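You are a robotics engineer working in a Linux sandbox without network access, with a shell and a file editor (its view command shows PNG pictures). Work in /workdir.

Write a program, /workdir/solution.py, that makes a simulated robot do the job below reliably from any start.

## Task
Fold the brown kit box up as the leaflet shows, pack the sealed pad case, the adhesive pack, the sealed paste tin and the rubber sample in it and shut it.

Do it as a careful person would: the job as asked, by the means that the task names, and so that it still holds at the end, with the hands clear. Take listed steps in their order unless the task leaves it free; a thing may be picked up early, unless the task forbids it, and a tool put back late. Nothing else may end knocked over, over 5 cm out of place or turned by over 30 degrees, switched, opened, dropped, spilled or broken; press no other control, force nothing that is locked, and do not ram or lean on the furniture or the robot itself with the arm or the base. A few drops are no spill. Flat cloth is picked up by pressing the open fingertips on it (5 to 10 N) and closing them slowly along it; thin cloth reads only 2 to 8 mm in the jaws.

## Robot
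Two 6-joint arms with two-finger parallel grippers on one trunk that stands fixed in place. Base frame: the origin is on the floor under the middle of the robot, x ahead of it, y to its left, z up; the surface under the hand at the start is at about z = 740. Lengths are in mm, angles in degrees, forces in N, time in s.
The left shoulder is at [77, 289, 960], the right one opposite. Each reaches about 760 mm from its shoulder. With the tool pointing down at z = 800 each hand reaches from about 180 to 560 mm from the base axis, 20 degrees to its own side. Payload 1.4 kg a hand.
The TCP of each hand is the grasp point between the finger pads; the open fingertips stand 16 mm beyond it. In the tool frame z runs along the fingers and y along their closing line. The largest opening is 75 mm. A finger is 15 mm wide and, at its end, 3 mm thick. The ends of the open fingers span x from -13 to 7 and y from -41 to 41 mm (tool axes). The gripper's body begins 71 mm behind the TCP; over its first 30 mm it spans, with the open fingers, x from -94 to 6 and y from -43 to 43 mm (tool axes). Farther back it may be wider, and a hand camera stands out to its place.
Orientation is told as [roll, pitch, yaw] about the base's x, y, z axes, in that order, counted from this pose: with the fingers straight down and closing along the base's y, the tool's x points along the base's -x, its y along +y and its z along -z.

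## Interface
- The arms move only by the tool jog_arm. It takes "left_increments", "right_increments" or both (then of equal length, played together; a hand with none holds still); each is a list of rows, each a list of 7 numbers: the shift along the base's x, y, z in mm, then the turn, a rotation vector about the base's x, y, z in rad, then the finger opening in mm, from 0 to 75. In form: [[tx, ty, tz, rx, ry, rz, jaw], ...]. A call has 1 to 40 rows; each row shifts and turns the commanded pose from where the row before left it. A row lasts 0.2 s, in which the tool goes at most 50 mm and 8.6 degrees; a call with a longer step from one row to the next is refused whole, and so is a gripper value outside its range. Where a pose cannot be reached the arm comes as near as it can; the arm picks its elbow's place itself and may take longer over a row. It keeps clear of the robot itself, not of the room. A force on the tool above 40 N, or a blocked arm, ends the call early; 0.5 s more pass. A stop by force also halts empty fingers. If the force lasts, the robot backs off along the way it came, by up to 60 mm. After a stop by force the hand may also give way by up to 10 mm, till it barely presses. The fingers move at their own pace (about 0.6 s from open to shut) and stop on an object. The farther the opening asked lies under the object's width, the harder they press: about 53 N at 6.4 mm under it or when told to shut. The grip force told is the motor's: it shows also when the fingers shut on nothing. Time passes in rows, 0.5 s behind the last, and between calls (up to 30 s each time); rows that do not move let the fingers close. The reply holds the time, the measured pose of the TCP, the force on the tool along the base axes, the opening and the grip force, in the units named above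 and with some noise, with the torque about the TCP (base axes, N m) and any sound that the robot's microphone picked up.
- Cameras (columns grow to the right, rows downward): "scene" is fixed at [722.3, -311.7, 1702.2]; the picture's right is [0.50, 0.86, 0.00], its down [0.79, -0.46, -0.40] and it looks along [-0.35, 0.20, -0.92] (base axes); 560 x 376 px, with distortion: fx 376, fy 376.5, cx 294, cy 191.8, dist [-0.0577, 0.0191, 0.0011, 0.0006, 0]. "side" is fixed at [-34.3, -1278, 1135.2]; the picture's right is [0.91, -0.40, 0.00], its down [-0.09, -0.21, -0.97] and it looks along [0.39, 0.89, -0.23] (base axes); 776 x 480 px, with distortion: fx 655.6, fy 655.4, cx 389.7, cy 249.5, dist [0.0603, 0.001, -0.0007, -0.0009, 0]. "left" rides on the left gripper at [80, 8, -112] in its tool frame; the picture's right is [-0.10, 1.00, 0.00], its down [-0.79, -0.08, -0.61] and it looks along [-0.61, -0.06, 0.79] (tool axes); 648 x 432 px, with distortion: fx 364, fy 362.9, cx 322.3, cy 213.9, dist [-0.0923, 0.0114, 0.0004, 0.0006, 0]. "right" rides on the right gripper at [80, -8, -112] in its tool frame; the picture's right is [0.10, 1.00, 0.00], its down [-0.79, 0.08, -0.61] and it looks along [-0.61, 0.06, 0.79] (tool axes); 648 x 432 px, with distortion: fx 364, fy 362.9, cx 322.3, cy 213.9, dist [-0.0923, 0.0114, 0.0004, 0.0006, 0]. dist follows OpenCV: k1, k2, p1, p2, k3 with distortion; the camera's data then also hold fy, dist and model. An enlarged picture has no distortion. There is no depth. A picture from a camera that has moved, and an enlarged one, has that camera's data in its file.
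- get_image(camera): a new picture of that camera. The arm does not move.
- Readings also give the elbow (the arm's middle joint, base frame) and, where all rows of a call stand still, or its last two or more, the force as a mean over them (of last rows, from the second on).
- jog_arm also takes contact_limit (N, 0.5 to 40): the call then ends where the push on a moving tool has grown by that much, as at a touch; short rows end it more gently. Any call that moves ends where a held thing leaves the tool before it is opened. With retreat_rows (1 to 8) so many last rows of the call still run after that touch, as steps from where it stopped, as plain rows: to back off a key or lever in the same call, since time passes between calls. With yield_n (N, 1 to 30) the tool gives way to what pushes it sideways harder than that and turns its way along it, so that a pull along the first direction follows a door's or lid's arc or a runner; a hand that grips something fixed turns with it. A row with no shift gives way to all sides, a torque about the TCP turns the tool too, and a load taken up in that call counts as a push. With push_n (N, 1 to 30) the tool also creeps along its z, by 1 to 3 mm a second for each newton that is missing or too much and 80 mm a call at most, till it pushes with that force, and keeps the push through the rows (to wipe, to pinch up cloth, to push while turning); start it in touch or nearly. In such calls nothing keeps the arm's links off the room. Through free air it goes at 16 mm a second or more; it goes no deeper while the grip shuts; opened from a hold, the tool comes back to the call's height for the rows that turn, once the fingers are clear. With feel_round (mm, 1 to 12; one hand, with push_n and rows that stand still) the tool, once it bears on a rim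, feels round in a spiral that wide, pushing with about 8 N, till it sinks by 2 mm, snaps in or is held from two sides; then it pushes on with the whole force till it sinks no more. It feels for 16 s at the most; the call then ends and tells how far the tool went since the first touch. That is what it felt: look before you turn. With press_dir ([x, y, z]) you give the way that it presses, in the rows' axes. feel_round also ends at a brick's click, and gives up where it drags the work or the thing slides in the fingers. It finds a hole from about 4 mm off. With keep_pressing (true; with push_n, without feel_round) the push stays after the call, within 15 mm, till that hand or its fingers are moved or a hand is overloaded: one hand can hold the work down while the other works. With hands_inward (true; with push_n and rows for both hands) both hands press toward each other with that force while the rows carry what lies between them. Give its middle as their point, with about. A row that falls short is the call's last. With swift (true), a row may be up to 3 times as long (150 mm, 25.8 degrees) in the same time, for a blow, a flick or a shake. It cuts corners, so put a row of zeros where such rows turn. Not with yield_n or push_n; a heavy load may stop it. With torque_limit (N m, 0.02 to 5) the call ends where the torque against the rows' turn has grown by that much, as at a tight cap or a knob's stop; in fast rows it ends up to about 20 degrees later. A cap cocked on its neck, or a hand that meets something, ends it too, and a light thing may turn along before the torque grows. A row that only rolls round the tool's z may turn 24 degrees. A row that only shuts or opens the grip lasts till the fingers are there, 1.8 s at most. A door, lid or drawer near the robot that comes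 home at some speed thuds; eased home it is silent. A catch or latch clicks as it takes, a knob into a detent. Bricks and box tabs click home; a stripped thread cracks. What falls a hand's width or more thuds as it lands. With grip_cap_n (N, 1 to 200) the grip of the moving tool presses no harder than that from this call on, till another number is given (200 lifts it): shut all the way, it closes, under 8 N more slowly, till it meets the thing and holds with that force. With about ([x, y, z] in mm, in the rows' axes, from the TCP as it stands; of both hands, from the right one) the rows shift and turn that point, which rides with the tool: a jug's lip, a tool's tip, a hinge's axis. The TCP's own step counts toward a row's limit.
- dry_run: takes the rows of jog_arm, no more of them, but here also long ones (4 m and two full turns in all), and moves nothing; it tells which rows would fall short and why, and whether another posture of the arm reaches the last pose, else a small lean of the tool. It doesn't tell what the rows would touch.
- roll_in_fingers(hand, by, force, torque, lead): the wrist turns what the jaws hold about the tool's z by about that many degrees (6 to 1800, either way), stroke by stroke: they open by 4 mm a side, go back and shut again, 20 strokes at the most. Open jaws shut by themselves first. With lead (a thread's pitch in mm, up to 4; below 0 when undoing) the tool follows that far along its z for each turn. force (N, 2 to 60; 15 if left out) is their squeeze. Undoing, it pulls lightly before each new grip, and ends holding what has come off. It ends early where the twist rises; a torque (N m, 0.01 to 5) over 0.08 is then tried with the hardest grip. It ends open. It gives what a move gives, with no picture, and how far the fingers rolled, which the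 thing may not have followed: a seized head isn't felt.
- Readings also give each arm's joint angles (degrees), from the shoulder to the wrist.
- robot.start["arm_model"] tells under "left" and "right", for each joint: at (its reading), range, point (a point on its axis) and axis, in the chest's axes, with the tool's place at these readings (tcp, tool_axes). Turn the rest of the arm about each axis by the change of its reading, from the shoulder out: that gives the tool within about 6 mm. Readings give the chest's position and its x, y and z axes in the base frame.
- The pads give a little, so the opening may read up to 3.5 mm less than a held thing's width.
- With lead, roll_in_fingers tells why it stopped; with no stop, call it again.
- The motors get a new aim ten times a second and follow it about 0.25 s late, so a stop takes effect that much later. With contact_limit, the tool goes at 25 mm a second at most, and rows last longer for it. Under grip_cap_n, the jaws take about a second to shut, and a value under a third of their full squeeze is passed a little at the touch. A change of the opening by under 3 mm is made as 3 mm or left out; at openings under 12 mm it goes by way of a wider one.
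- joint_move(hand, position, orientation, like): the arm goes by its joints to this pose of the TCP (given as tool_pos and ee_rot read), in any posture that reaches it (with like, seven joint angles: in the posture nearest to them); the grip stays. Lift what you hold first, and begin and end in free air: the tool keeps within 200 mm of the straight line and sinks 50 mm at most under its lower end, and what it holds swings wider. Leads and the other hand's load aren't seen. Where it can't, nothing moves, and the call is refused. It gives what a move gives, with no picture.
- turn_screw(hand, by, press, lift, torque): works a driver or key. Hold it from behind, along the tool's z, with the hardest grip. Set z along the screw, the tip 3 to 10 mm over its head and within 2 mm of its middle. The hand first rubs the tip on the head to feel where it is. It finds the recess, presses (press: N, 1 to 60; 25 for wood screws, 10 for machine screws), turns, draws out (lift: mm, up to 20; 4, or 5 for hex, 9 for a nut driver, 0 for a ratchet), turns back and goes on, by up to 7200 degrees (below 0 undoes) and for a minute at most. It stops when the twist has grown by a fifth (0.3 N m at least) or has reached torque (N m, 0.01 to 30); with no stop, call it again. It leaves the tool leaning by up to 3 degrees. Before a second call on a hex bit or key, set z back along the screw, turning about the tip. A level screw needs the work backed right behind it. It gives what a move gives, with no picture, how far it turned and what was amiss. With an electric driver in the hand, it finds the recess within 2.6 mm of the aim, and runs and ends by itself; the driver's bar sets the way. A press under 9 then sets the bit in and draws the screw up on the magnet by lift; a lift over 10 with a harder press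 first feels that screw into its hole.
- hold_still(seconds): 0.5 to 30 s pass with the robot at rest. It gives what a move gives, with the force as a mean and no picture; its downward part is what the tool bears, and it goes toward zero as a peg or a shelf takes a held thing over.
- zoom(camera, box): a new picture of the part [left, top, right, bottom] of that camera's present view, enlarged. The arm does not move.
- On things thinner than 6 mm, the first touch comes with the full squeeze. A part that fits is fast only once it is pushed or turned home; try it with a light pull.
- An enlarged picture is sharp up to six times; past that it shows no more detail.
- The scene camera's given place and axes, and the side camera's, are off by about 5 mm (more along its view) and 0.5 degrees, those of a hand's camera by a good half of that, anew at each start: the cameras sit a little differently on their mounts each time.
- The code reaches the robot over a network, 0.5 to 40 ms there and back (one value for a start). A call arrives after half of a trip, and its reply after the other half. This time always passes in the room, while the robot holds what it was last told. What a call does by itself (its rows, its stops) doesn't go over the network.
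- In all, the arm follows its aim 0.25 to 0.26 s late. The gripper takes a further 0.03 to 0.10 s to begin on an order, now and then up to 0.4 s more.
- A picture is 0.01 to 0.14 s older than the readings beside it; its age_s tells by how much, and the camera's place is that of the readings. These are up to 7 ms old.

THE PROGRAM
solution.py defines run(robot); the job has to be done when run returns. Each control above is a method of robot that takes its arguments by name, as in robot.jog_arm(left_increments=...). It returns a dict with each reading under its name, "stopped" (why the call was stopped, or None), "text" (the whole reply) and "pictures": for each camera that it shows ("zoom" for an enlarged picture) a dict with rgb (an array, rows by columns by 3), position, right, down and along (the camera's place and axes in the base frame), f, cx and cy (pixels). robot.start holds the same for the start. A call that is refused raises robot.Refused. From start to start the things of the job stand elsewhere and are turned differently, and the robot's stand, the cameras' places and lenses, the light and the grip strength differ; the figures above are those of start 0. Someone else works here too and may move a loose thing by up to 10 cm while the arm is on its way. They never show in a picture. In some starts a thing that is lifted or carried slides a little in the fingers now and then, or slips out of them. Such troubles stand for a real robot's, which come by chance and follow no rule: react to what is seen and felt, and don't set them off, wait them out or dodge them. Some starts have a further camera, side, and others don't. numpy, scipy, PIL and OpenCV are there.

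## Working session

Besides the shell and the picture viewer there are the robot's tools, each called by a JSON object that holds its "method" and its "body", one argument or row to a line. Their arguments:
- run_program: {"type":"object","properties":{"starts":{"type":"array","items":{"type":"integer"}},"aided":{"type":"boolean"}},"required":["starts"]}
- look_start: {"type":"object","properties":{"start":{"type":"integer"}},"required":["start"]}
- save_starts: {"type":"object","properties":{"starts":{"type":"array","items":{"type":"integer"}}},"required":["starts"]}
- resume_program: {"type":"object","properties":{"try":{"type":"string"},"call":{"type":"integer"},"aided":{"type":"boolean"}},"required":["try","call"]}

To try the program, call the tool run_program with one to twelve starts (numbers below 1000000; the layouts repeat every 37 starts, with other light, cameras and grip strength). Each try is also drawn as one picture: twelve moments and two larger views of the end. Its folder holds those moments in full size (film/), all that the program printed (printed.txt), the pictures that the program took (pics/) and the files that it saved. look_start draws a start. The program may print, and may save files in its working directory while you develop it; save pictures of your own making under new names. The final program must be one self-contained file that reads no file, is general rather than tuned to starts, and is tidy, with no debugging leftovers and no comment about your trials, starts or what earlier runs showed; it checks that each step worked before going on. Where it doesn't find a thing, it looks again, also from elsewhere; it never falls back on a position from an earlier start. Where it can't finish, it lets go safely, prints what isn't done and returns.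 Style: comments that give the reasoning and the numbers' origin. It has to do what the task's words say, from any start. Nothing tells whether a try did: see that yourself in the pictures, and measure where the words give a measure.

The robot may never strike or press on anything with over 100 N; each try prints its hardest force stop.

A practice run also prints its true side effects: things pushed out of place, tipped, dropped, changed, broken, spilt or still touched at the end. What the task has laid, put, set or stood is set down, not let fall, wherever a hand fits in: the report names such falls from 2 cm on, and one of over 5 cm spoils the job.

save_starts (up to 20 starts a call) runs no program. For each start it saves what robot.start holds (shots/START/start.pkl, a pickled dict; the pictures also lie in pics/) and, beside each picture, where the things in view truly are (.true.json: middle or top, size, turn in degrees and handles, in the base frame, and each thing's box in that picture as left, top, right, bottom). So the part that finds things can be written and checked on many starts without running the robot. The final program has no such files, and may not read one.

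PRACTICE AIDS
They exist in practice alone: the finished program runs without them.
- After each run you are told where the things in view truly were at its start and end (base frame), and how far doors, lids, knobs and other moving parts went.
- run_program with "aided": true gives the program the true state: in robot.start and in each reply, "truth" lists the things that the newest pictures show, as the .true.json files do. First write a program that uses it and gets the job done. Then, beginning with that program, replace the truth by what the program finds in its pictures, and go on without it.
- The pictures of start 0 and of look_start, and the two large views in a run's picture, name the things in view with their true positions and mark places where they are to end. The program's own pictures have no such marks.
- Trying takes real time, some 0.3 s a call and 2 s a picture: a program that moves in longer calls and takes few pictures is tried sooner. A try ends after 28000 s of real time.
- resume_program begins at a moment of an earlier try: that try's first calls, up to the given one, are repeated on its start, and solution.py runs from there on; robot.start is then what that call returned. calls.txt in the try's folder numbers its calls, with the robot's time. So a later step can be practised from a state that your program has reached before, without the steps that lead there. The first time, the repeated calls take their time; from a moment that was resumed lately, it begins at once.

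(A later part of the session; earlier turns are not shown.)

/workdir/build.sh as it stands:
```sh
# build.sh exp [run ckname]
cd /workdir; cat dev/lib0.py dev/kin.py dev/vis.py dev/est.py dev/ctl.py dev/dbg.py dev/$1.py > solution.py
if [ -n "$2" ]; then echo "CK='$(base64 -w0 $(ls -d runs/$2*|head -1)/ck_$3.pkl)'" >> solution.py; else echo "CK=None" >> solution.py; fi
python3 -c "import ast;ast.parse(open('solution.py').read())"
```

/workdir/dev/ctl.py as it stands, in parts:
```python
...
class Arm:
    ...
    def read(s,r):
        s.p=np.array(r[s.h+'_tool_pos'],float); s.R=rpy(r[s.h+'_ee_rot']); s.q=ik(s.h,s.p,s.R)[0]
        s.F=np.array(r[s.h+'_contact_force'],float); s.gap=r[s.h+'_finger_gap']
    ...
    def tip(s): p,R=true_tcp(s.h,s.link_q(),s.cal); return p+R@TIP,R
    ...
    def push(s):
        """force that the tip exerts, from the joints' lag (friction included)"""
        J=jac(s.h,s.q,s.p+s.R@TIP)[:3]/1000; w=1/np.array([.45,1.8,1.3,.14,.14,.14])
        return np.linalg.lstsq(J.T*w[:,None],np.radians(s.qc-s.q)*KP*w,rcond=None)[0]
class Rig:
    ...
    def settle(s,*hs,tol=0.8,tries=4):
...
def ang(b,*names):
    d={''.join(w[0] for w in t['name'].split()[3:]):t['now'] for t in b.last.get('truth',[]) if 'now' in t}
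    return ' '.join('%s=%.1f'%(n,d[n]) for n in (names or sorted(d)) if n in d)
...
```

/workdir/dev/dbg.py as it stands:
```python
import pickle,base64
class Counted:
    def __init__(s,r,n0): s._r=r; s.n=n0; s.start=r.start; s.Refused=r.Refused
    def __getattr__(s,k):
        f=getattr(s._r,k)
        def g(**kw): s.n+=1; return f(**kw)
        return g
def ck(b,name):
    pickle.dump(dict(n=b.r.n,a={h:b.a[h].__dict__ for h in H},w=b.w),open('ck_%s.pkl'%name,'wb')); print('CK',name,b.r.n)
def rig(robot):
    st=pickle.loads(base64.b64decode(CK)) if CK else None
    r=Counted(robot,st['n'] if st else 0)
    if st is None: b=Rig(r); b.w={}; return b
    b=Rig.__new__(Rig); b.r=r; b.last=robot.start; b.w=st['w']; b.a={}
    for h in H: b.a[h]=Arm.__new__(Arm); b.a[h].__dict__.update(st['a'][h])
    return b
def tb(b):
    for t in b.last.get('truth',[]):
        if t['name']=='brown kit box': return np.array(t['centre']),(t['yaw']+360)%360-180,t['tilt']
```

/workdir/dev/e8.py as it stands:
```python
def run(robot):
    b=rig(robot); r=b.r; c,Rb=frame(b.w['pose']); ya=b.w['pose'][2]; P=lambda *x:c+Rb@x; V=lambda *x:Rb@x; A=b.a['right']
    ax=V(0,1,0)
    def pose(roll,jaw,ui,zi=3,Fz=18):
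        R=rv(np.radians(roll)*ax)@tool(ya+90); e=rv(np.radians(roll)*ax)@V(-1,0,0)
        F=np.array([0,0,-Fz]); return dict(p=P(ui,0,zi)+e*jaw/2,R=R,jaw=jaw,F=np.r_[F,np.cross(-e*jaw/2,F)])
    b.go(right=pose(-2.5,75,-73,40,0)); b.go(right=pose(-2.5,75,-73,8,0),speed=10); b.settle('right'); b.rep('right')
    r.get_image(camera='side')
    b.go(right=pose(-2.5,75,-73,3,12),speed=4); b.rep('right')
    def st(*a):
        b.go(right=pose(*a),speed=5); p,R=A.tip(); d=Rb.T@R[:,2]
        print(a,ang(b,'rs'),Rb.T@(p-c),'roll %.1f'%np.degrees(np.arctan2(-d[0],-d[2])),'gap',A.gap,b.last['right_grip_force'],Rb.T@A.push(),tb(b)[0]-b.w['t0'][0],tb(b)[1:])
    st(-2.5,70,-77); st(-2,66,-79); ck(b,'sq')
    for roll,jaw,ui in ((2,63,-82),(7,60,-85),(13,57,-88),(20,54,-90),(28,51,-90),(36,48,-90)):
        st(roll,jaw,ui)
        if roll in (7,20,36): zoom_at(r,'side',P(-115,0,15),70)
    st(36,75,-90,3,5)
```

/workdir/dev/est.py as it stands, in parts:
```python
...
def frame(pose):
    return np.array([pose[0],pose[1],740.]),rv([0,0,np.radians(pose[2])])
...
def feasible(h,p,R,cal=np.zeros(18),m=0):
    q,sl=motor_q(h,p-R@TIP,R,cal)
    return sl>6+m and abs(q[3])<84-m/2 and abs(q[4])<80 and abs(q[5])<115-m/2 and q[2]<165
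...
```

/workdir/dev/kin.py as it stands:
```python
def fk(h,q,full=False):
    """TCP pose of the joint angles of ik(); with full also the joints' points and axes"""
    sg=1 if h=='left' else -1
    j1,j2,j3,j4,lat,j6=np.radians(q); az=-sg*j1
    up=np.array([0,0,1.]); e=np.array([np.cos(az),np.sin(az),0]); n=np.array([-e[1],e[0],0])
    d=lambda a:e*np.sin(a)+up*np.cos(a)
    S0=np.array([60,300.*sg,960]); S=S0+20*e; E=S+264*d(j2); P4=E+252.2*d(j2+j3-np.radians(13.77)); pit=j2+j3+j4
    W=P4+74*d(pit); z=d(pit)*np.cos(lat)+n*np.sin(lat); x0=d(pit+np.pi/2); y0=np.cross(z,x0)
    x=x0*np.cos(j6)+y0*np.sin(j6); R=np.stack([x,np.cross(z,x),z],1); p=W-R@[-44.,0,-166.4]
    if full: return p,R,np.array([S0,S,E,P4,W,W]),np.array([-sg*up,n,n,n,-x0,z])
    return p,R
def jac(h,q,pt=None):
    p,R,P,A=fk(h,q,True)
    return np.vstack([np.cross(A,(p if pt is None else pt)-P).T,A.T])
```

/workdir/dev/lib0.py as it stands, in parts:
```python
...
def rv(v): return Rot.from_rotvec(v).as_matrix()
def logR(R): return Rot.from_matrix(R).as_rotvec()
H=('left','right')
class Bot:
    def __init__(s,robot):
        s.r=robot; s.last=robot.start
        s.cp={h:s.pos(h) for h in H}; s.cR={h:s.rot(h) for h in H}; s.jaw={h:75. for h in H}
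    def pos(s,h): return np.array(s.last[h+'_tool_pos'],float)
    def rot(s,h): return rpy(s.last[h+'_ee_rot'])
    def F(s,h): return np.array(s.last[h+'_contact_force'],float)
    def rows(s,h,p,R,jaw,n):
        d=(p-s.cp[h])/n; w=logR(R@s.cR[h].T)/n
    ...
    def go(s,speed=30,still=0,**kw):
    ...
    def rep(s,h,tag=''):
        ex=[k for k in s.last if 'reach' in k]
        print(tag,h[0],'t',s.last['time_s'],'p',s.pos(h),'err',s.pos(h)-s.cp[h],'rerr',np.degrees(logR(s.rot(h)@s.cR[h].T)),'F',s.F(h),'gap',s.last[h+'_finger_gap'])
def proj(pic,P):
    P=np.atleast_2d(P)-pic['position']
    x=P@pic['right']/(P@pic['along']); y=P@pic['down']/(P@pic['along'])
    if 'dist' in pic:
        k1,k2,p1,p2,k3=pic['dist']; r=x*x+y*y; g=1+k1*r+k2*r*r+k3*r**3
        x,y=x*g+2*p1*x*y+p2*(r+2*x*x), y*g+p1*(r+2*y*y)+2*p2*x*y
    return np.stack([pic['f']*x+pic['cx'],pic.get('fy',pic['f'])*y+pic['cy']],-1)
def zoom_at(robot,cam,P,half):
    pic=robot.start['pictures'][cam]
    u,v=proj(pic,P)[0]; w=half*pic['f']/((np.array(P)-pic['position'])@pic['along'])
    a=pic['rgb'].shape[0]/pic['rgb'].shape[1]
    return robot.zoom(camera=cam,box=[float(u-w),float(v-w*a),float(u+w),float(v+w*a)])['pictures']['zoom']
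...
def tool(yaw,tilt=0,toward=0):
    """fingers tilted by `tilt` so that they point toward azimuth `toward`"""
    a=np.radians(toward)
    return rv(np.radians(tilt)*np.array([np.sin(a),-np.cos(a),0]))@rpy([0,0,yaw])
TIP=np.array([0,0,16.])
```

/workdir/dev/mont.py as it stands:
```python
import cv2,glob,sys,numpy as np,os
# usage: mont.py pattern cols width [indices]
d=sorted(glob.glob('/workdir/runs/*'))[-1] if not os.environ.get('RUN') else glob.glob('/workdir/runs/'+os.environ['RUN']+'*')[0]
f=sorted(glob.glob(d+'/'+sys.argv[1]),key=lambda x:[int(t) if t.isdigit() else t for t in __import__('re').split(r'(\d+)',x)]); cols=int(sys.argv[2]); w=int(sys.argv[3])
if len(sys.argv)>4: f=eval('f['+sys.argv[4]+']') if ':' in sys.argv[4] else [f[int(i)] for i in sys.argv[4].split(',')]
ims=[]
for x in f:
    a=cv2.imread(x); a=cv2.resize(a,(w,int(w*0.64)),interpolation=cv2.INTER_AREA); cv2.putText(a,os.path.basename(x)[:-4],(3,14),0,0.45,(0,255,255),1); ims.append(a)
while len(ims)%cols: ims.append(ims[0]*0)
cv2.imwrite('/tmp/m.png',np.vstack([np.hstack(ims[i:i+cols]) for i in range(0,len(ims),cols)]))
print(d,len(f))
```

```bash
cd /workdir; python3 - <<'E'
s=open('dev/lib0.py').read()
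i=s.index('class Bot:'); j=s.index('def proj(')
s=s[:i]+s[j:]
s=s.replace("    pic=robot.start['pictures'][cam]\n","    if cam not in CAMS: CAMS[cam]=robot.get_image(camera=cam)['pictures'][cam]\n    pic=CAMS[cam]\n").replace("def zoom_at","CAMS={}\ndef zoom_at")
open('dev/lib0.py','w').write(s)
s=open('dev/e8.py').read()
s=s.replace("    st(36,75,-90,3,5)","    ck(b,'r36'); st(36,75,-90,3,5); st(36,75,-90,3,5)")
open('dev/e8.py','w').write(s)
E
sh build.sh e8 016 cal
```

```text
(no output)
```

{"method": "resume_program", "body": {
  "try": "016_start12",
  "call": 27,
  "aided": true
}}

```text
start 12: the program ran to its end; ended at 71 s after 21 calls; force stops 0; side effects: kit box is still touched; picture: runs/018_start12/film.png
truly, at the start (base frame, mm): brown kit box middle [446.0, -69.0, 741.0], turned -176.0 degrees; sealed pad case middle [529.0, 179.0, 749.0], turned -23.0 degrees; brown kit box inside top [446.0, -71.0, 743.0], turned -176.0 degrees; adhesive pack middle [509.0, 275.0, 750.0], turned 19.0 degrees; sealed paste tin middle [419.0, 253.0, 749.0], turned -60.0 degrees; rubber sample middle [367.0, 172.0, 749.0], turned 27.0 degrees; brown kit box right side middle [328.0, -78.0, 741.0], turned to 0.0 degrees (shut 90.0, open 0.0); brown kit box right front ear middle [320.0, 34.0, 741.0], turned to -0.0 degrees (shut 90.0, open 0.0); brown kit box right back ear middle [337.0, -191.0, 741.0], turned to 0.0 degrees (shut 90.0, open 0.0); brown kit box inner wall middle [433.0, 103.0, 741.0], turned to -0.0 degrees (shut 90.0, open 0.0); brown kit box wall top middle [435.0, 73.0, 741.0], turned to -0.0 degrees (shut 90.0, open 0.0); brown kit box front wall middle [438.0, 43.0, 741.0], turned to -0.0 degrees (shut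 90.0, open 0.0); brown kit box back wall middle [455.0, -182.0, 741.0], turned to -0.0 degrees (shut 90.0, open 0.0); brown kit box right lid wing middle [356.0, -302.0, 741.0], turned to 0.0 degrees (shut 90.0, open 0.0); brown kit box left front ear middle [555.0, 52.0, 741.0], turned to -0.0 degrees (shut 90.0, open 0.0); brown kit box left side middle [564.0, -61.0, 741.0], turned to 0.0 degrees (shut 90.0, open 0.0)
truly, at the end (base frame, mm): brown kit box middle [446.0, -68.0, 741.0], turned -176.0 degrees; sealed pad case middle [529.0, 179.0, 749.0], turned -23.0 degrees; brown kit box inside top [446.0, -70.0, 743.0], turned -176.0 degrees; adhesive pack middle [509.0, 275.0, 750.0], turned 19.0 degrees; sealed paste tin middle [419.0, 253.0, 749.0], turned -60.0 degrees; rubber sample middle [367.0, 172.0, 749.0], turned 27.0 degrees; brown kit box right side middle [328.0, -76.0, 742.0], turned to 0.3 degrees (shut 90.0, open 0.0); brown kit box right back ear middle [337.0, -189.0, 742.0], turned to 0.3 degrees (shut 90.0, open 0.0); brown kit box right front ear middle [320.0, 36.0, 742.0], turned to 0.0 degrees (shut 90.0, open 0.0); brown kit box back wall middle [454.0, -181.0, 742.0], turned to 0.1 degrees (shut 90.0, open 0.0); brown kit box front wall middle [438.0, 45.0, 742.0], turned to 0.1 degrees (shut 90.0, open 0.0); brown kit box wall top middle [436.0, 75.0, 742.0], turned to -0.0 degrees (shut 90.0, open 0.0); brown kit box inner wall middle [433.0, 104.0, 742.0], turned to -0.0 degrees (shut 90.0, open 0.0); brown kit box left side middle [564.0, -59.0, 742.0], turned to 0.0 degrees (shut 90.0, open 0.0); brown kit box right lid wing middle [355.0, -300.0, 742.0], turned to 0.0 degrees (shut 90.0, open 0.0); brown kit box lid middle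 [462.0, -289.0, 742.0], turned to -0.1 degrees (shut 90.0, open 0.0)
truly, parts that move: brown kit box right side turns from 90 (shut) to 0 (open) degrees: 0 at the start, 0 to 0.3 on the way, 0.3 at the end; brown kit box right front ear turns from 90 (shut) to 0 (open) degrees: -0 at the start, -0 to -0 on the way, 0 at the end; brown kit box right back ear turns from 90 (shut) to 0 (open) degrees: 0 at the start, 0 to 0.3 on the way, 0.3 at the end; brown kit box inner wall turns from 90 (shut) to 0 (open) degrees: -0 at the start, -0 to -0 on the way, -0 at the end; brown kit box wall top turns from 90 (shut) to 0 (open) degrees: -0 at the start, -0 to -0 on the way, -0 at the end; brown kit box front wall turns from 90 (shut) to 0 (open) degrees: -0 at the start, -0 to 0.1 on the way, 0.1 at the end; brown kit box back wall turns from 90 (shut) to 0 (open) degrees: -0 at the start, -0 to 0.1 on the way, 0.1 at the end; brown kit box right lid wing turns from 90 (shut) to 0 (open) degrees: 0 at the start, 0 to 0 on the way, 0 at the end
 r t 56.9 tip [327.5 -75.1 746.5] err [0.2 0.5 0.1] lag [-0.3 -1.5  0.5  0.7  0.8 -0.8] F [ 3.1  3.1 -2.4] push [-0.4 -0.3 -0.3] gap 74.9
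 r t 58.3 tip [319.4 -78.  740.2] err [-7.9 -2.4 -1.1] lag [-0.3  4.7  1.6 -0.7  3.8 -0.4] F [-1.1  0.7 16.4] push [ -1.   -1.1 -18.4] gap 74.9
(-2.5, 70, -77) rs=0.1 [-116.7   -1.3   -0. ] roll -1.3 gap 69.8 0.5 [ -2.8   0.5 -18.8] [0. 0. 1.] (4.0, 0)
(-2, 66, -79) rs=0.1 [-115.3   -1.1   -0.1] roll -1.0 gap 65.9 0.0 [ -2.8  -0.8 -21.3] [-1.  0.  1.] (4.0, 0)
CK sq 36
(2, 63, -82) rs=0.2 [-114.    -1.3    1.8] roll 2.0 gap 63.0 0.1 [ -3.2  -0.9 -21.9] [-1.  0.  1.] (4.0, 0)
(7, 60, -85) rs=0.2 [-111.8   -1.3    4.1] roll 6.4 gap 59.8 0.1 [ -3.4  -0.3 -19.4] [-1.  0.  1.] (4.0, 0)
(13, 57, -88) rs=0.2 [-109.7   -1.2    6.6] roll 11.8 gap 56.5 0.0 [ -3.4   0.  -18. ] [-1.  0.  1.] (4.0, 0)
(20, 54, -90) rs=0.2 [-107.4   -1.     9.2] roll 18.1 gap 52.9 0.0 [ -3.    0.3 -16.7] [-2.  0.  1.] (4.0, 0)
(28, 51, -90) rs=0.2 [-104.8   -1.3   12.5] roll 26.5 gap 51.5 0.0 [ -2.4   0.4 -16.5] [-2.  0.  1.] (4.0, 0)
(36, 48, -90) rs=0.2 [-101.9   -0.8   14.1] roll 34.2 gap 47.5 0.0 [ -1.7   0.6 -15.8] [-3.  0.  1.] (5.0, 0)
CK r36 46
(36, 75, -90, 3, 5) rs=0.3 [-112.3    0.5   25. ] roll 33.9 gap 74.9 0.0 [-2.2  0.8 -5.3] [0. 1. 1.] (4.0, 0)
(36, 75, -90, 3, 5) rs=0.3 [-112.3    0.4   25. ] roll 33.9 gap 74.9 0.0 [-2.2  0.8 -5.2] [0. 1. 1.] (4.0, 0)
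```

```bash
cd /workdir; cat > dev/e8.py <<'E'
def run(robot):
    b=rig(robot); r=b.r; c,Rb=frame(b.w['pose']); ya=b.w['pose'][2]; P=lambda *x:c+Rb@x; V=lambda *x:Rb@x; A=b.a['right']
    ax=V(0,1,0)
    def pose(roll,gap,ui,zi=3,Fz=18,jaw=None,m=1):
        R=rv(np.radians(roll)*ax)@tool(ya+90); e=rv(np.radians(roll)*ax)@V(-1,0,0)
        F=np.array([0,0,-Fz]); return dict(p=P(ui,0,zi)+e*gap/2,R=R,jaw=gap if jaw is None else jaw,F=np.r_[F,m*np.cross(-e*gap/2,F)])
    b.go(right=pose(-2.5,75,-73,40,0)); b.go(right=pose(-2.5,75,-73,7,0),speed=10); b.settle('right')
    r.get_image(camera='side')
    b.go(right=pose(-2.5,75,-73,1,1,m=0),speed=4,still=0); b.go(right=pose(-2.5,75,-73,3,15),speed=4); b.rep('right')
    def st(roll,gap,*a,still=1,**k):
        b.go(right=pose(roll,gap,*a,**k),speed=5,grip_cap_n=12,still=still); p,R=A.tip(); d=Rb.T@R[:,2]
        print(roll,ang(b,'rs'),Rb.T@(p-c),'roll %.1f'%np.degrees(np.arctan2(-d[0],-d[2])),'gap',A.gap,b.last['right_grip_force'],Rb.T@A.push(),tb(b)[0]-b.w['t0'][0],tb(b)[1:])
    st(-2,70,-73,jaw=0,still=6); ck(b,'sq')
    for roll in (3,8,14,20,27,34,42):
        st(roll,A.gap,-73,jaw=0)
        if roll in (8,20,42): zoom_at(r,'side',P(-115,0,15),70)
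    ck(b,'r42'); st(42,A.gap,-73,3,8,jaw=A.gap+8);  st(30,75,-73,3,5); st(20,75,-73,3,5);b.go(right=dict(p=P(-110,0,80),F=[0,0,0])); print(ang(b,'rs'))
    b.last=r.hold_still(seconds=10); print(ang(b,'rs')); ck(b,'end')
E
sh build.sh e8 016 cal
```

```text
(no output)
```

{"method": "resume_program", "body": {
  "try": "016_start12",
  "call": 27,
  "aided": true
}}

```text
start 12: the program ran to its end; ended at 88 s after 26 calls; force stops 1, the hardest at 40 N; side effects: none; picture: runs/019_start12/film.png
truly, at the start (base frame, mm): brown kit box middle [446.0, -69.0, 741.0], turned -176.0 degrees; sealed pad case middle [529.0, 179.0, 749.0], turned -23.0 degrees; brown kit box inside top [446.0, -71.0, 743.0], turned -176.0 degrees; adhesive pack middle [509.0, 275.0, 750.0], turned 19.0 degrees; sealed paste tin middle [419.0, 253.0, 749.0], turned -60.0 degrees; rubber sample middle [367.0, 172.0, 749.0], turned 27.0 degrees; brown kit box right side middle [328.0, -78.0, 741.0], turned to 0.0 degrees (shut 90.0, open 0.0); brown kit box right front ear middle [320.0, 34.0, 741.0], turned to -0.0 degrees (shut 90.0, open 0.0); brown kit box right back ear middle [337.0, -191.0, 741.0], turned to 0.0 degrees (shut 90.0, open 0.0); brown kit box inner wall middle [433.0, 103.0, 741.0], turned to -0.0 degrees (shut 90.0, open 0.0); brown kit box wall top middle [435.0, 73.0, 741.0], turned to -0.0 degrees (shut 90.0, open 0.0); brown kit box front wall middle [438.0, 43.0, 741.0], turned to -0.0 degrees (shut 90.0, open 0.0); brown kit box back wall middle [455.0, -182.0, 741.0], turned to -0.0 degrees (shut 90.0, open 0.0); brown kit box right lid wing middle [356.0, -302.0, 741.0], turned to 0.0 degrees (shut 90.0, open 0.0); brown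 kit box left front ear middle [555.0, 52.0, 741.0], turned to -0.0 degrees (shut 90.0, open 0.0); brown kit box left side middle [564.0, -61.0, 741.0], turned to 0.0 degrees (shut 90.0, open 0.0)
truly, at the end (base frame, mm): brown kit box middle [465.0, -64.0, 742.0], turned -177.0 degrees; sealed pad case middle [529.0, 179.0, 749.0], turned -23.0 degrees; brown kit box inside top [466.0, -65.0, 743.0], turned -177.0 degrees; adhesive pack middle [509.0, 275.0, 750.0], turned 19.0 degrees; sealed paste tin middle [419.0, 253.0, 749.0], turned -60.0 degrees; rubber sample middle [367.0, 172.0, 749.0], turned 27.0 degrees; brown kit box right side middle [348.0, -69.0, 748.0], turned to 13.9 degrees (shut 90.0, open 0.0); brown kit box right back ear middle [353.0, -181.0, 748.0], turned to 0.0 degrees (shut 90.0, open 0.0); brown kit box right front ear middle [343.0, 43.0, 748.0], turned to 0.0 degrees (shut 90.0, open 0.0); brown kit box back wall middle [471.0, -177.0, 742.0], turned to -0.0 degrees (shut 90.0, open 0.0); brown kit box front wall middle [460.0, 49.0, 742.0], turned to 0.1 degrees (shut 90.0, open 0.0); brown kit box wall top middle [459.0, 79.0, 742.0], turned to -0.0 degrees (shut 90.0, open 0.0); brown kit box inner wall middle [458.0, 109.0, 742.0], turned to 0.0 degrees (shut 90.0, open 0.0); brown kit box right lid wing middle [368.0, -293.0, 742.0], turned to 0.2 degrees (shut 90.0, open 0.0); brown kit box left side middle [584.0, -58.0, 742.0], turned to 0.1 degrees (shut 90.0, open 0.0); brown kit box lid middle [475.0, -285.0, 741.0], turned to 0.0 degrees (shut 90.0, open 0.0)
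truly, parts that move: brown kit box right side turns from 90 (shut) to 0 (open) degrees: 0 at the start, 0 to 30 on the way, 13.9 at the end; brown kit box right front ear turns from 90 (shut) to 0 (open) degrees: -0 at the start, -0 to -0 on the way, 0 at the end; brown kit box right back ear turns from 90 (shut) to 0 (open) degrees: 0 at the start, 0 to 0.1 on the way, 0 at the end; brown kit box inner wall turns from 90 (shut) to 0 (open) degrees: -0 at the start, -0 to -0 on the way, 0 at the end; brown kit box wall top turns from 90 (shut) to 0 (open) degrees: -0 at the start, -0 to -0 on the way, -0 at the end; brown kit box front wall turns from 90 (shut) to 0 (open) degrees: -0 at the start, -0 to 0.2 on the way, 0.1 at the end; brown kit box back wall turns from 90 (shut) to 0 (open) degrees: -0 at the start, -0 to 0.1 on the way, -0 at the end; brown kit box right lid wing turns from 90 (shut) to 0 (open) degrees: 0 at the start, 0 to 0.2 on the way, 0.2 at the end
 r t 60.4 tip [325.7 -73.5 740.1] err [-1.6  2.1 -1.3] lag [-0.3  2.9  2.1  1.9  5.2  0. ] F [ 1.8  2.7 10.7] push [ -2.7  -1.  -15.5] gap 74.9
-2 rs=1.2 [-111.     2.4   -0.3] roll -1.0 gap 70.9 13.7 [ -2.5  -1.4 -23.4] [-1. -1.  1.] (4.0, 0)
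CK sq 37
3 rs=7.3 [-110.2    2.4    2.7] roll 3.3 gap 70.6 12.9 [ -3.2  -1.4 -22.2] [-1. -1.  1.] (4.0, 0)
8 rs=13.9 [-109.4    2.3    5.5] roll 8.1 gap 70.2 10.4 [ -3.3  -1.1 -19.9] [-1. -1.  1.] (4.0, 0)
14 rs=22.1 [-108.5    2.4    9.3] roll 14.2 gap 68.4 9.7 [ -3.   -0.7 -18. ] [-1. -1.  1.] (4.0, 0)
20 rs=30.0 [-107.3    2.4   12.6] roll 20.4 gap 66.6 8.9 [ -2.3  -0.4 -16.2] [-1. -1.  1.] (4.0, 0)
27 rs=13.2 [-97.6   2.9  10.1] roll 26.4 gap 39.2 0.1 [ -2.3  -0.1 -15.4] [-2.  0.  1.] (4.0, 0)
34 rs=13.2 [-86.6   4.3   4.4] roll 33.0 gap 14.0 0.1 [ -0.5  -0.2 -13.8] [-3.  0.  1.] (4.0, 0)
   SHORT right row 2 (row 2: joint 4 at its end (1 is at the shoulder); short by 6.0 mm and 1.0 degrees)
   STOP stopped in row 3 (right hand): the force on the tool passed its limit at 40 N (the readings are from after the stop); the commanded pose is now the measured one
42 rs=13.9 [-74.7   7.8   3.7] roll 30.7 gap 0.0 0.1 [0. 0. 0.] [4. 5. 1.] (4.0, 0)
CK r42 48
   SHORT right row 1 (row 1: joint 4 at its end (1 is at the shoulder); short by 24.0 mm and 5.0 degrees)
42 rs=13.9 [-78.7   7.3   5.7] roll 31.4 gap 7.9 0.0 [0. 0. 0.] [4. 4. 1.] (4.0, 0)
30 rs=13.9 [-86.   10.3  19. ] roll 26.0 gap 74.5 0.0 [-3.  -1.2 -7.5] [24.  8.  1.] (2.0, 0)
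20 rs=13.9 [-92.9   7.4  13.3] roll 17.4 gap 74.5 0.1 [-1.7 -0.4 -5.8] [20.  6.  1.] (3.0, 0)
rs=13.9
rs=13.9
CK end 53
```

```bash
cd /workdir
cat >> dev/dbg.py <<'E'
def true_pose(b,cam='side'):
    r=b.r.get_image(camera=cam); b.last=dict(b.last,truth=r['truth']); c,y,_=tb(b); c0,y0=b.w['t0']; p0=b.w['pose']
    T={t['name']:t for t in r['truth']}
    if 'brown kit box inside' in T: pass
    d=rv([0,0,np.radians(p0[2]-y0)])@(c-c0)
    return np.array([p0[0]+d[0],p0[1]+d[1],p0[2]+y-y0])
def hinges(b): return {''.join(w[0] for w in t['name'].split()[3:]):t['now'] for t in b.last.get('truth',[]) if 'now' in t}
E
cat > dev/e9.py <<'E'
def run(robot):
    b=rig(robot); r=b.r; A=b.a['right']
    for stage in range(5):
        ps=true_pose(b); c,Rb=frame(ps); ya=ps[2]; P=lambda *x:c+Rb@x; V=lambda *x:Rb@x; ax=V(0,1,0)
        th=np.radians(hinges(b)['rs']); L=53
        if th>np.radians(70): break
        a=min(32,69-L*np.cos(th)); ui=-91.5+a
        def pose(roll,gap,zi=3,Fz=18,jaw=None,m=1):
            R=rv(np.radians(roll)*ax)@tool(ya+90); e=rv(np.radians(roll)*ax)@V(-1,0,0)
            F=np.array([0,0,-Fz]); return dict(p=P(ui,0,zi)+e*gap/2,R=R,jaw=gap if jaw is None else jaw,F=np.r_[F,m*np.cross(-e*gap/2,F)])
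        b.go(right=[pose(0,75,60,0),pose(0,75,7,0)],speed=15); b.settle('right')
        b.go(right=pose(0,75,1,1,m=0),speed=4,still=0); b.go(right=pose(0,75,3,15),speed=4,still=0)
        g=a+L*np.cos(th); h=L*np.sin(th)
        def st(roll,gap,still=1,**k):
            b.go(right=pose(roll,gap,**k),speed=5,grip_cap_n=12,still=still); p,R=A.tip(); d=Rb.T@R[:,2]
            print(roll,ang(b,'rs'),'exp gap %.0f'%gap,'roll %.1f'%np.degrees(np.arctan2(-d[0],-d[2])),'gap',A.gap,b.last['right_grip_force'],Rb.T@A.push(),tb(b)[0]-b.w['t0'][0],tb(b)[1:])
        st(0,g,jaw=g-8,still=4)
        for roll in (6,12,18,24):
            ts=np.radians(np.arange(0,120,.5)); E=np.stack([a+L*np.cos(ts),L*np.sin(ts)],1); ro=np.radians(roll)
            i=np.argmin(np.abs(E@[-np.sin(ro),np.cos(ro)]-h)+(ts>1.7)*9); g=E[i]@[np.cos(ro),np.sin(ro)]
            st(roll,g,jaw=max(0,g-8))
        zoom_at(r,'side',P(-115,0,15),70)
        b.go(right=pose(24,g,jaw=75,Fz=12),still=2); b.go(right=[pose(0,75,3,Fz=3),pose(0,75,60,0)],speed=15); print('set',ang(b,'rs')); ck(b,'s%d'%stage)
E
sh build.sh e9 019 end
```

```text
(no output)
```

{"method": "resume_program", "body": {
  "try": "019_start12",
  "call": 53,
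  "aided": true
}}

```text
start 12: the program ran to its end; ended at 181 s after 81 calls; force stops 2, the hardest at 40 N; side effects: none; picture: runs/020_start12/film.png
truly, at the start (base frame, mm): brown kit box middle [446.0, -69.0, 741.0], turned -176.0 degrees; sealed pad case middle [529.0, 179.0, 749.0], turned -23.0 degrees; brown kit box inside top [446.0, -71.0, 743.0], turned -176.0 degrees; adhesive pack middle [509.0, 275.0, 750.0], turned 19.0 degrees; sealed paste tin middle [419.0, 253.0, 749.0], turned -60.0 degrees; rubber sample middle [367.0, 172.0, 749.0], turned 27.0 degrees; brown kit box right side middle [328.0, -78.0, 741.0], turned to 0.0 degrees (shut 90.0, open 0.0); brown kit box right front ear middle [320.0, 34.0, 741.0], turned to -0.0 degrees (shut 90.0, open 0.0); brown kit box right back ear middle [337.0, -191.0, 741.0], turned to 0.0 degrees (shut 90.0, open 0.0); brown kit box inner wall middle [433.0, 103.0, 741.0], turned to -0.0 degrees (shut 90.0, open 0.0); brown kit box wall top middle [435.0, 73.0, 741.0], turned to -0.0 degrees (shut 90.0, open 0.0); brown kit box front wall middle [438.0, 43.0, 741.0], turned to -0.0 degrees (shut 90.0, open 0.0); brown kit box back wall middle [455.0, -182.0, 741.0], turned to -0.0 degrees (shut 90.0, open 0.0); brown kit box right lid wing middle [356.0, -302.0, 741.0], turned to 0.0 degrees (shut 90.0, open 0.0); brown kit box left front ear middle [555.0, 52.0, 741.0], turned to -0.0 degrees (shut 90.0, open 0.0); brown kit box left side middle [564.0, -61.0, 741.0], turned to 0.0 degrees (shut 90.0, open 0.0)
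truly, at the end (base frame, mm): brown kit box middle [479.0, -65.0, 741.0], turned -179.0 degrees; sealed pad case middle [529.0, 179.0, 749.0], turned -23.0 degrees; brown kit box inside top [479.0, -67.0, 743.0], turned -179.0 degrees; adhesive pack middle [509.0, 275.0, 750.0], turned 19.0 degrees; sealed paste tin middle [419.0, 253.0, 749.0], turned -60.0 degrees; rubber sample middle [367.0, 172.0, 749.0], turned 27.0 degrees; brown kit box right side middle [364.0, -68.0, 754.0], turned to 27.9 degrees (shut 90.0, open 0.0); brown kit box right back ear middle [366.0, -180.0, 754.0], turned to 0.0 degrees (shut 90.0, open 0.0); brown kit box right front ear middle [362.0, 45.0, 754.0], turned to 0.0 degrees (shut 90.0, open 0.0); brown kit box back wall middle [481.0, -179.0, 742.0], turned to 0.1 degrees (shut 90.0, open 0.0); brown kit box front wall middle [476.0, 48.0, 742.0], turned to 0.2 degrees (shut 90.0, open 0.0); brown kit box wall top middle [476.0, 78.0, 742.0], turned to -0.0 degrees (shut 90.0, open 0.0); brown kit box inner wall middle [475.0, 107.0, 742.0], turned to -0.0 degrees (shut 90.0, open 0.0); brown kit box right lid wing middle [376.0, -292.0, 742.0], turned to 0.2 degrees (shut 90.0, open 0.0); brown kit box left side middle [597.0, -63.0, 742.0], turned to 0.1 degrees (shut 90.0, open 0.0); brown kit box lid middle [483.0, -287.0, 742.0], turned to -0.1 degrees (shut 90.0, open 0.0)
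truly, parts that move: brown kit box right side turns from 90 (shut) to 0 (open) degrees: 0 at the start, 0 to 57.9 on the way, 27.9 at the end; brown kit box right front ear turns from 90 (shut) to 0 (open) degrees: -0 at the start, -0 to -0 on the way, 0 at the end; brown kit box right back ear turns from 90 (shut) to 0 (open) degrees: 0 at the start, 0 to 0.1 on the way, 0 at the end; brown kit box inner wall turns from 90 (shut) to 0 (open) degrees: -0 at the start, -0 to -0 on the way, -0 at the end; brown kit box wall top turns from 90 (shut) to 0 (open) degrees: -0 at the start, -0 to -0 on the way, -0 at the end; brown kit box front wall turns from 90 (shut) to 0 (open) degrees: -0 at the start, -0 to 0.3 on the way, 0.2 at the end; brown kit box back wall turns from 90 (shut) to 0 (open) degrees: -0 at the start, -0 to 0.1 on the way, 0.1 at the end; brown kit box right lid wing turns from 90 (shut) to 0 (open) degrees: 0 at the start, 0 to 0.2 on the way, 0.2 at the end
0 rs=14.9 exp gap 69 roll 0.3 gap 73.1 8.5 [ -2.1  -1.8 -22.3] [19.  6.  1.] (3.0, 0)
6 rs=23.4 exp gap 68 roll 6.1 gap 72.4 12.6 [ -3.2  -1.4 -23.5] [19.  6.  1.] (3.0, 0)
12 rs=32.0 exp gap 68 roll 12.0 gap 69.8 10.1 [ -3.2  -1.  -20.9] [19.  6.  1.] (3.0, 0)
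18 rs=40.7 exp gap 66 roll 18.1 gap 68.0 8.5 [ -3.1  -0.8 -19.9] [19.  6.  1.] (3.0, 0)
24 rs=48.7 exp gap 65 roll 23.9 gap 65.5 7.2 [ -2.7  -0.6 -18.6] [19.  6.  1.] (3.0, 0)
set rs=20.5
CK s0 70
0 rs=22.5 exp gap 69 roll 0.5 gap 70.2 12.6 [ -2.1  -2.  -23.6] [19.  5.  1.] (2.0, 0)
6 rs=31.4 exp gap 68 roll 6.6 gap 68.0 9.9 [ -3.1  -1.1 -22.5] [19.  5.  1.] (2.0, 0)
12 rs=39.8 exp gap 67 roll 12.2 gap 65.9 8.9 [ -3.2  -1.  -20.7] [19.  5.  1.] (2.0, 0)
18 rs=48.9 exp gap 65 roll 18.5 gap 63.7 6.8 [ -3.1  -0.7 -20.3] [19.  5.  1.] (2.0, 0)
24 rs=54.3 exp gap 64 roll 24.9 gap 57.2 5.3 [ -2.5  -0.6 -19. ] [22.  6.  1.] (2.0, 0)
set rs=23.9
CK s1 86
0 rs=24.8 exp gap 69 roll 0.6 gap 73.4 8.1 [ -2.1  -1.8 -22.4] [21.  5.  1.] (2.0, 0)
6 rs=34.0 exp gap 68 roll 6.2 gap 71.6 8.5 [ -3.2  -1.1 -22.1] [21.  5.  1.] (2.0, 0)
12 rs=43.6 exp gap 66 roll 12.5 gap 67.0 8.8 [ -3.1  -1.  -21.2] [21.  5.  1.] (2.0, 0)
18 rs=51.1 exp gap 65 roll 18.6 gap 61.9 7.4 [ -2.8  -0.8 -19.8] [23.  5.  1.] (2.0, 0)
24 rs=55.6 exp gap 62 roll 25.1 gap 55.8 5.7 [ -2.4  -0.8 -19.4] [26.  5.  1.] (2.0, 0)
set rs=27.0
CK s2 102
0 rs=27.8 exp gap 69 roll 0.4 gap 73.1 6.9 [ -2.2  -1.9 -22.7] [26.  4.  1.] (2.0, 0)
   STOP stopped in row 3 (right hand): the force on the tool passed its limit at 40 N (the readings are from after the stop); the commanded pose is now the measured one
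6 rs=31.6 exp gap 68 roll 2.1 gap 69.5 2.9 [0. 0. 0.] [26.  4.  1.] (2.0, 0)
12 rs=38.4 exp gap 66 roll 11.4 gap 59.4 0.1 [ -3.   -1.1 -17.2] [32.  4.  1.] (1.0, 0)
18 rs=46.0 exp gap 64 roll 17.7 gap 56.5 0.7 [ -2.3  -0.8 -15.4] [32.  4.  1.] (1.0, 0)
24 rs=52.2 exp gap 61 roll 23.7 gap 53.6 0.0 [ -1.2  -0.5 -13.3] [33.  4.  1.] (1.0, 0)
set rs=27.1
CK s3 118
0 rs=27.5 exp gap 69 roll 0.8 gap 64.1 9.9 [ -3.1  -0.8 -20.8] [32.  4.  1.] (1.0, 0)
6 rs=35.5 exp gap 68 roll 6.4 gap 60.8 8.7 [ -3.3  -0.8 -19.6] [32.  4.  1.] (1.0, 0)
12 rs=43.5 exp gap 66 roll 12.4 gap 58.7 8.5 [ -3.   -0.5 -17.1] [32.  4.  1.] (1.0, 0)
18 rs=51.8 exp gap 64 roll 18.7 gap 56.5 6.2 [ -2.3  -0.1 -15.5] [32.  4.  1.] (1.0, 0)
24 rs=57.9 exp gap 61 roll 24.8 gap 52.6 1.6 [ -1.1   0.3 -13.3] [33.  4.  1.] (1.0, 0)
set rs=27.9
CK s4 134
```

```bash
cd /workdir
cat > dev/e10.py <<'E'
def run(robot):
    b=rig(robot); r=b.r; A=b.a['right']
    ps=true_pose(b); c,Rb=frame(ps); ya=ps[2]; P=lambda *x:c+Rb@x; V=lambda *x:Rb@x
    RL=tool(ya-50,22,-50); RR=tool(ya+90)
    b.go(right=dict(p=P(-165,-45,70),R=RR,jaw=0),left=dict(p=P(40,40,90),R=RL,jaw=60))
    b.go(right=dict(p=P(-148,-45,8)),left=dict(p=P(40,40,3)),speed=10)
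    b.go(left=dict(F=[0,0,-12]))
    def at(th,F=3,hold=0):
        t=np.radians(th); d=np.array([-np.cos(t),np.sin(t)]); n=np.array([np.sin(t),np.cos(t)])
        if th<85: q=[-91.5,1.5]+53*d-1.5*n-[4.5,16]
        else: q=[-91.5,1.5]+38*d-2*n-[2.5,0]
        f=F*n+(d*-F*1.0 if th<50 else 0)
        b.go(right=dict(p=P(q[0],-45,q[1]),F=V(f[0],0,f[1])),left=dict(F=V(-f[0],0,-12)),speed=10,still=1)
        if hold: b.last=r.hold_still(seconds=hold)
        print(th,hold,ang(b,'rs'),Rb.T@A.push(),tb(b)[0]-b.w['t0'][0],tb(b)[1:])
    def free():
        p=Rb.T@(A.way[0]-c); b.go(right=[dict(p=P(p[0]-10,-45,p[2]+5),F=[0,0,0]),dict(p=P(-150,-45,max(25,p[2])))],left=dict(F=[0,0,-12]),speed=15,still=1); print('   set',ang(b,'rs'))
    at(28,1); at(40,2); at(55,3); at(70,3); at(90,3); free(); ck(b,'a')
    at(70,2); at(90,3,5); free()
    at(70,2); at(90,3,20); free(); b.last=r.hold_still(seconds=20); print(ang(b,'rs'))
    at(70,2); at(90); at(110); free()
    at(90); at(110); at(130); zoom_at(r,'side',P(-90,0,25),110); free(); ck(b,'b')
    at(90); at(110); at(130); at(150); free(); ck(b,'c')
E
sh build.sh e10 020 s4
```

```text
(no output)
```

{"method": "resume_program", "body": {
  "try": "020_start12",
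  "call": 134,
  "aided": true
}}

```text
start 12: the program ran to its end; ended at 260 s after 34 calls; force stops 1, the hardest at 40 N; side effects: kit box is still touched; picture: runs/021_start12/film.png
truly, at the start (base frame, mm): brown kit box middle [446.0, -69.0, 741.0], turned -176.0 degrees; sealed pad case middle [529.0, 179.0, 749.0], turned -23.0 degrees; brown kit box inside top [446.0, -71.0, 743.0], turned -176.0 degrees; adhesive pack middle [509.0, 275.0, 750.0], turned 19.0 degrees; sealed paste tin middle [419.0, 253.0, 749.0], turned -60.0 degrees; rubber sample middle [367.0, 172.0, 749.0], turned 27.0 degrees; brown kit box right side middle [328.0, -78.0, 741.0], turned to 0.0 degrees (shut 90.0, open 0.0); brown kit box right front ear middle [320.0, 34.0, 741.0], turned to -0.0 degrees (shut 90.0, open 0.0); brown kit box right back ear middle [337.0, -191.0, 741.0], turned to 0.0 degrees (shut 90.0, open 0.0); brown kit box inner wall middle [433.0, 103.0, 741.0], turned to -0.0 degrees (shut 90.0, open 0.0); brown kit box wall top middle [435.0, 73.0, 741.0], turned to -0.0 degrees (shut 90.0, open 0.0); brown kit box front wall middle [438.0, 43.0, 741.0], turned to -0.0 degrees (shut 90.0, open 0.0); brown kit box back wall middle [455.0, -182.0, 741.0], turned to -0.0 degrees (shut 90.0, open 0.0); brown kit box right lid wing middle [356.0, -302.0, 741.0], turned to 0.0 degrees (shut 90.0, open 0.0); brown kit box left front ear middle [555.0, 52.0, 741.0], turned to -0.0 degrees (shut 90.0, open 0.0); brown kit box left side middle [564.0, -61.0, 741.0], turned to 0.0 degrees (shut 90.0, open 0.0)
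truly, at the end (base frame, mm): brown kit box middle [484.0, -68.0, 741.0], turned -179.0 degrees; sealed pad case middle [529.0, 179.0, 749.0], turned -23.0 degrees; brown kit box inside top [484.0, -69.0, 743.0], turned -179.0 degrees; adhesive pack middle [509.0, 275.0, 750.0], turned 19.0 degrees; sealed paste tin middle [419.0, 253.0, 749.0], turned -60.0 degrees; rubber sample middle [367.0, 172.0, 749.0], turned 27.0 degrees; brown kit box right side middle [369.0, -70.0, 754.0], turned to 28.6 degrees (shut 90.0, open 0.0); brown kit box front wall middle [482.0, 46.0, 742.0], turned to 0.2 degrees (shut 90.0, open 0.0); brown kit box right back ear middle [372.0, -183.0, 754.0], turned to 0.0 degrees (shut 90.0, open 0.0); brown kit box left side middle [602.0, -65.0, 742.0], turned to 0.1 degrees (shut 90.0, open 0.0); brown kit box left front ear middle [600.0, 47.0, 742.0], turned to 0.2 degrees (shut 90.0, open 0.0); brown kit box wall top middle [481.0, 75.0, 742.0], turned to -0.0 degrees (shut 90.0, open 0.0); brown kit box inner wall middle [480.0, 105.0, 742.0], turned to -0.0 degrees (shut 90.0, open 0.0); brown kit box right front ear middle [367.0, 42.0, 754.0], turned to -0.0 degrees (shut 90.0, open 0.0); brown kit box back wall middle [486.0, -181.0, 741.0], turned to 0.0 degrees (shut 90.0, open 0.0); brown kit box left back ear middle [604.0, -178.0, 742.0], turned to 0.3 degrees (shut 90.0, open 0.0)
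truly, parts that move: brown kit box right side turns from 90 (shut) to 0 (open) degrees: 0 at the start, 0 to 57.9 on the way, 28.6 at the end; brown kit box right front ear turns from 90 (shut) to 0 (open) degrees: -0 at the start, -0 to -0 on the way, -0 at the end; brown kit box right back ear turns from 90 (shut) to 0 (open) degrees: 0 at the start, 0 to 0 on the way, 0 at the end; brown kit box inner wall turns from 90 (shut) to 0 (open) degrees: -0 at the start, -0 to -0 on the way, -0 at the end; brown kit box wall top turns from 90 (shut) to 0 (open) degrees: -0 at the start, -0 to -0 on the way, -0 at the end; brown kit box front wall turns from 90 (shut) to 0 (open) degrees: -0 at the start, -0 to 0.3 on the way, 0.2 at the end; brown kit box back wall turns from 90 (shut) to 0 (open) degrees: -0 at the start, -0 to 0.1 on the way, 0 at the end; brown kit box right lid wing turns from 90 (shut) to 0 (open) degrees: 0 at the start, 0 to 0.2 on the way, 0.2 at the end
s=28.6 [0. 0. 0.] [38.  1.  1.] (1.0, 0)
   SHORT left  row 1 (row 1: the arm would meet the other arm; short by 4.0 mm and 1.0 degrees)
   SHORT right row 1 (row 1: the arm would meet the other arm; short by 17.0 mm and 1.0 degrees)
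90 0 rs=28.6 [0. 0. 0.] [38.  1.  1.] (1.0, 0)
   SHORT left  row 1 (row 1: the arm would meet the other arm; short by 18.0 mm and 3.0 degrees)
   SHORT right row 1 (row 1: the arm would meet the other arm; short by 8.0 mm and 0.0 degrees)
   STOP stopped in row 1 (left hand): the arm was blocked (hand on something outside); the commanded pose is now the measured one
110 0 rs=28.6 [0. 0. 0.] [38.  1.  1.] (1.0, 0)
   set rs=28.6
   SHORT left  row 4 (row 4: the arm would meet the other arm; short by 3.0 mm and 1.0 degrees)
   SHORT right row 4 (row 4: the arm would meet the other arm; short by 9.0 mm and 1.0 degrees)
90 0 rs=28.6 [0. 0. 0.] [38.  1.  1.] (1.0, 0)
   SHORT left  row 1 (row 1: the arm would meet the other arm; short by 18.0 mm and 3.0 degrees)
   SHORT right row 1 (row 1: the arm would meet the other arm; short by 7.0 mm and 0.0 degrees)
   STOP stopped in row 2 (left hand): the arm was blocked (hand on something outside); the commanded pose is now the measured one
110 0 rs=28.6 [0. 0. 0.] [38.  1.  1.] (1.0, 0)
   SHORT right row 1 (row 1: the arm would meet the other arm; short by 7.0 mm and 0.0 degrees)
130 0 rs=28.6 [0. 0. 0.] [38.  1.  1.] (1.0, 0)
   set rs=28.6
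CK b 163
   SHORT left  row 5 (row 5: the arm would meet the other arm; short by 3.0 mm and 1.0 degrees)
   SHORT right row 5 (row 5: the arm would meet the other arm; short by 10.0 mm and 1.0 degrees)
90 0 rs=28.6 [0. 0. 0.] [38.  1.  1.] (1.0, 0)
   SHORT left  row 1 (row 1: the arm would meet the other arm; short by 25.0 mm and 4.0 degrees)
   SHORT right row 1 (row 1: the arm would meet the other arm; short by 12.0 mm and 1.0 degrees)
110 0 rs=28.6 [0. 0. 0.] [38.  1.  1.] (1.0, 0)
   SHORT left  row 1 (row 1: the arm would meet the other arm; short by 14.0 mm and 2.0 degrees)
   SHORT right row 1 (row 1: the arm would meet the other arm; short by 8.0 mm and 0.0 degrees)
   STOP stopped in row 1 (left hand): the arm was blocked (hand on something outside); the commanded pose is now the measured one
130 0 rs=28.6 [0. 0. 0.] [38.  1.  1.] (1.0, 0)
   STOP stopped in row 2 (left hand): the arm was blocked (hand on something outside); the commanded pose is now the measured one
150 0 rs=28.6 [0. 0. 0.] [38.  1.  1.] (1.0, 0)
   set rs=28.6
CK c 168
```

```bash
cd /workdir; head -12 runs/021_start12/printed.txt | cut -c1-170; python3 dev/mont.py 'film/*.png' 3 500 8,9,10
```

```text
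28 0 rs=29.6 [ 0.8 -0.9  1.1] [33.  3.  1.] (1.0, 0)
   SHORT left  row 1 (row 1: the arm would meet the other arm; short by 5.0 mm and 1.0 degrees)
   SHORT right row 1 (row 1: the arm would meet the other arm; short by 25.0 mm and 3.0 degrees)
40 0 rs=29.6 [0. 0. 0.] [33.  3.  1.] (1.0, 0)
   SHORT left  row 1 (row 1: the arm would meet the other arm; short by 14.0 mm and 2.0 degrees)
   SHORT right row 1 (row 1: the arm would meet the other arm; short by 19.0 mm and 2.0 degrees)
   STOP stopped in row 2 (left hand): the arm was blocked (hand on something outside); the commanded pose is now the measured one
55 0 rs=29.5 [0. 0. 0.] [33.  3.  1.] (1.0, 0)
   SHORT right row 1 (row 1: the arm would meet the other arm; short by 3.0 mm and 0.0 degrees)
70 0 rs=34.6 [0. 0. 0.] [33.  3.  2.] (1.0, 0)
   SHORT right row 1 (row 1: the arm would meet the other arm; short by 14.0 mm and 1.0 degrees)
90 0 rs=34.8 [0. 0. 0.] [33.  3.  2.] (2.0, 0)
/workdir/runs/021_start12 3
```

View /tmp/m.png

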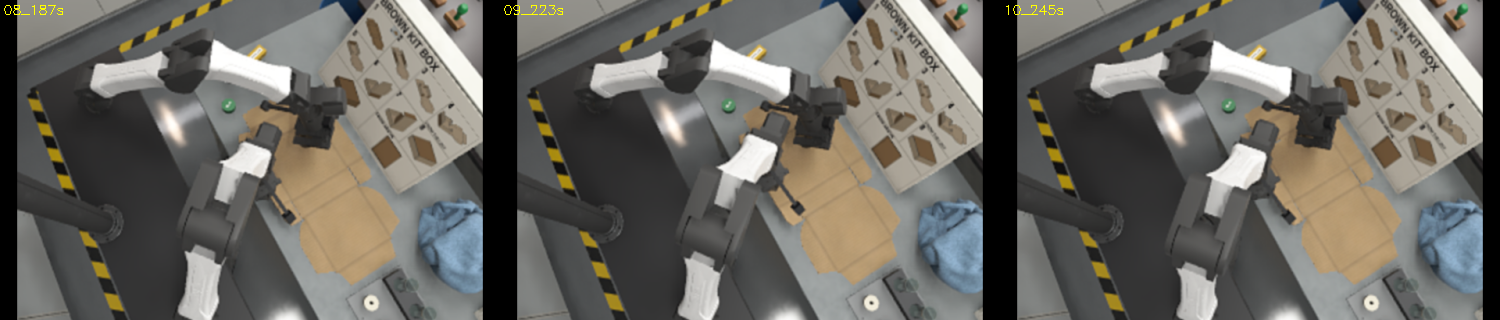

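```bash
cd /workdir; cat > dev/e11.py <<'E'
def run(robot):
    b=rig(robot); rng=np.random.default_rng(1); out=[]
    def rnd(h,lo,hi):
        S=np.array([60,300 if h=='left' else -300])
        while 1:
            p=rng.uniform(lo,hi); az=np.degrees(np.arctan2(*(p[:2]-S)[::-1]))
            R=tool(az+rng.uniform(-110,110),rng.uniform(0,45),az+rng.normal(0,70))
            if feasible(h,p+R@TIP,R): return p,R
    def path(h,p0,p1,R,j,n):
        a=b.a[h]; return [[*map(float,p0-a.cp),*map(float,logR(R@a.cR.T)),j]]+[[*map(float,(p1-p0)/n),0,0,0,j]]*n
    for i in range(900):
        j={h:float(rng.choice([0,75,rng.uniform(0,75)])) for h in H}
        if i%3==0:
            h=H[i%2]; sg=1 if h=='left' else -1
            p,R=rnd(h,[330,-150 if sg>0 else -450,750],[340,300 if sg>0 else 50,830])
            T={h:(p,p-[160,0,0],R,j[h])}; o=H[1-i%2]; T[o]=(np.array([300,-sg*500,900.]),)*2+(tool(-sg*30),j[o])
        else:
            while 1:
                pl,Rl=rnd('left',[300,-200,750],[560,50,830]); pr,Rr=rnd('right',pl-[150,120,0],pl+[150,0,1])
                if pr[0]>290: break
            pr[2]=rng.uniform(750,830)
            T={'left':(pl+[0,140,0],pl,Rl,j['left']),'right':(pr-[0,140,0],pr,Rr,j['right'])}
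        r=b.r.dry_run(**{h+'_increments':path(h,*T[h],39) for h in H})
        out.append((T,{k:v for k,v in r.items() if 'short' in k}))
    pickle.dump(out,open('g.pkl','wb'))
E
sh build.sh e11 016 cal
```

```text
(no output)
```

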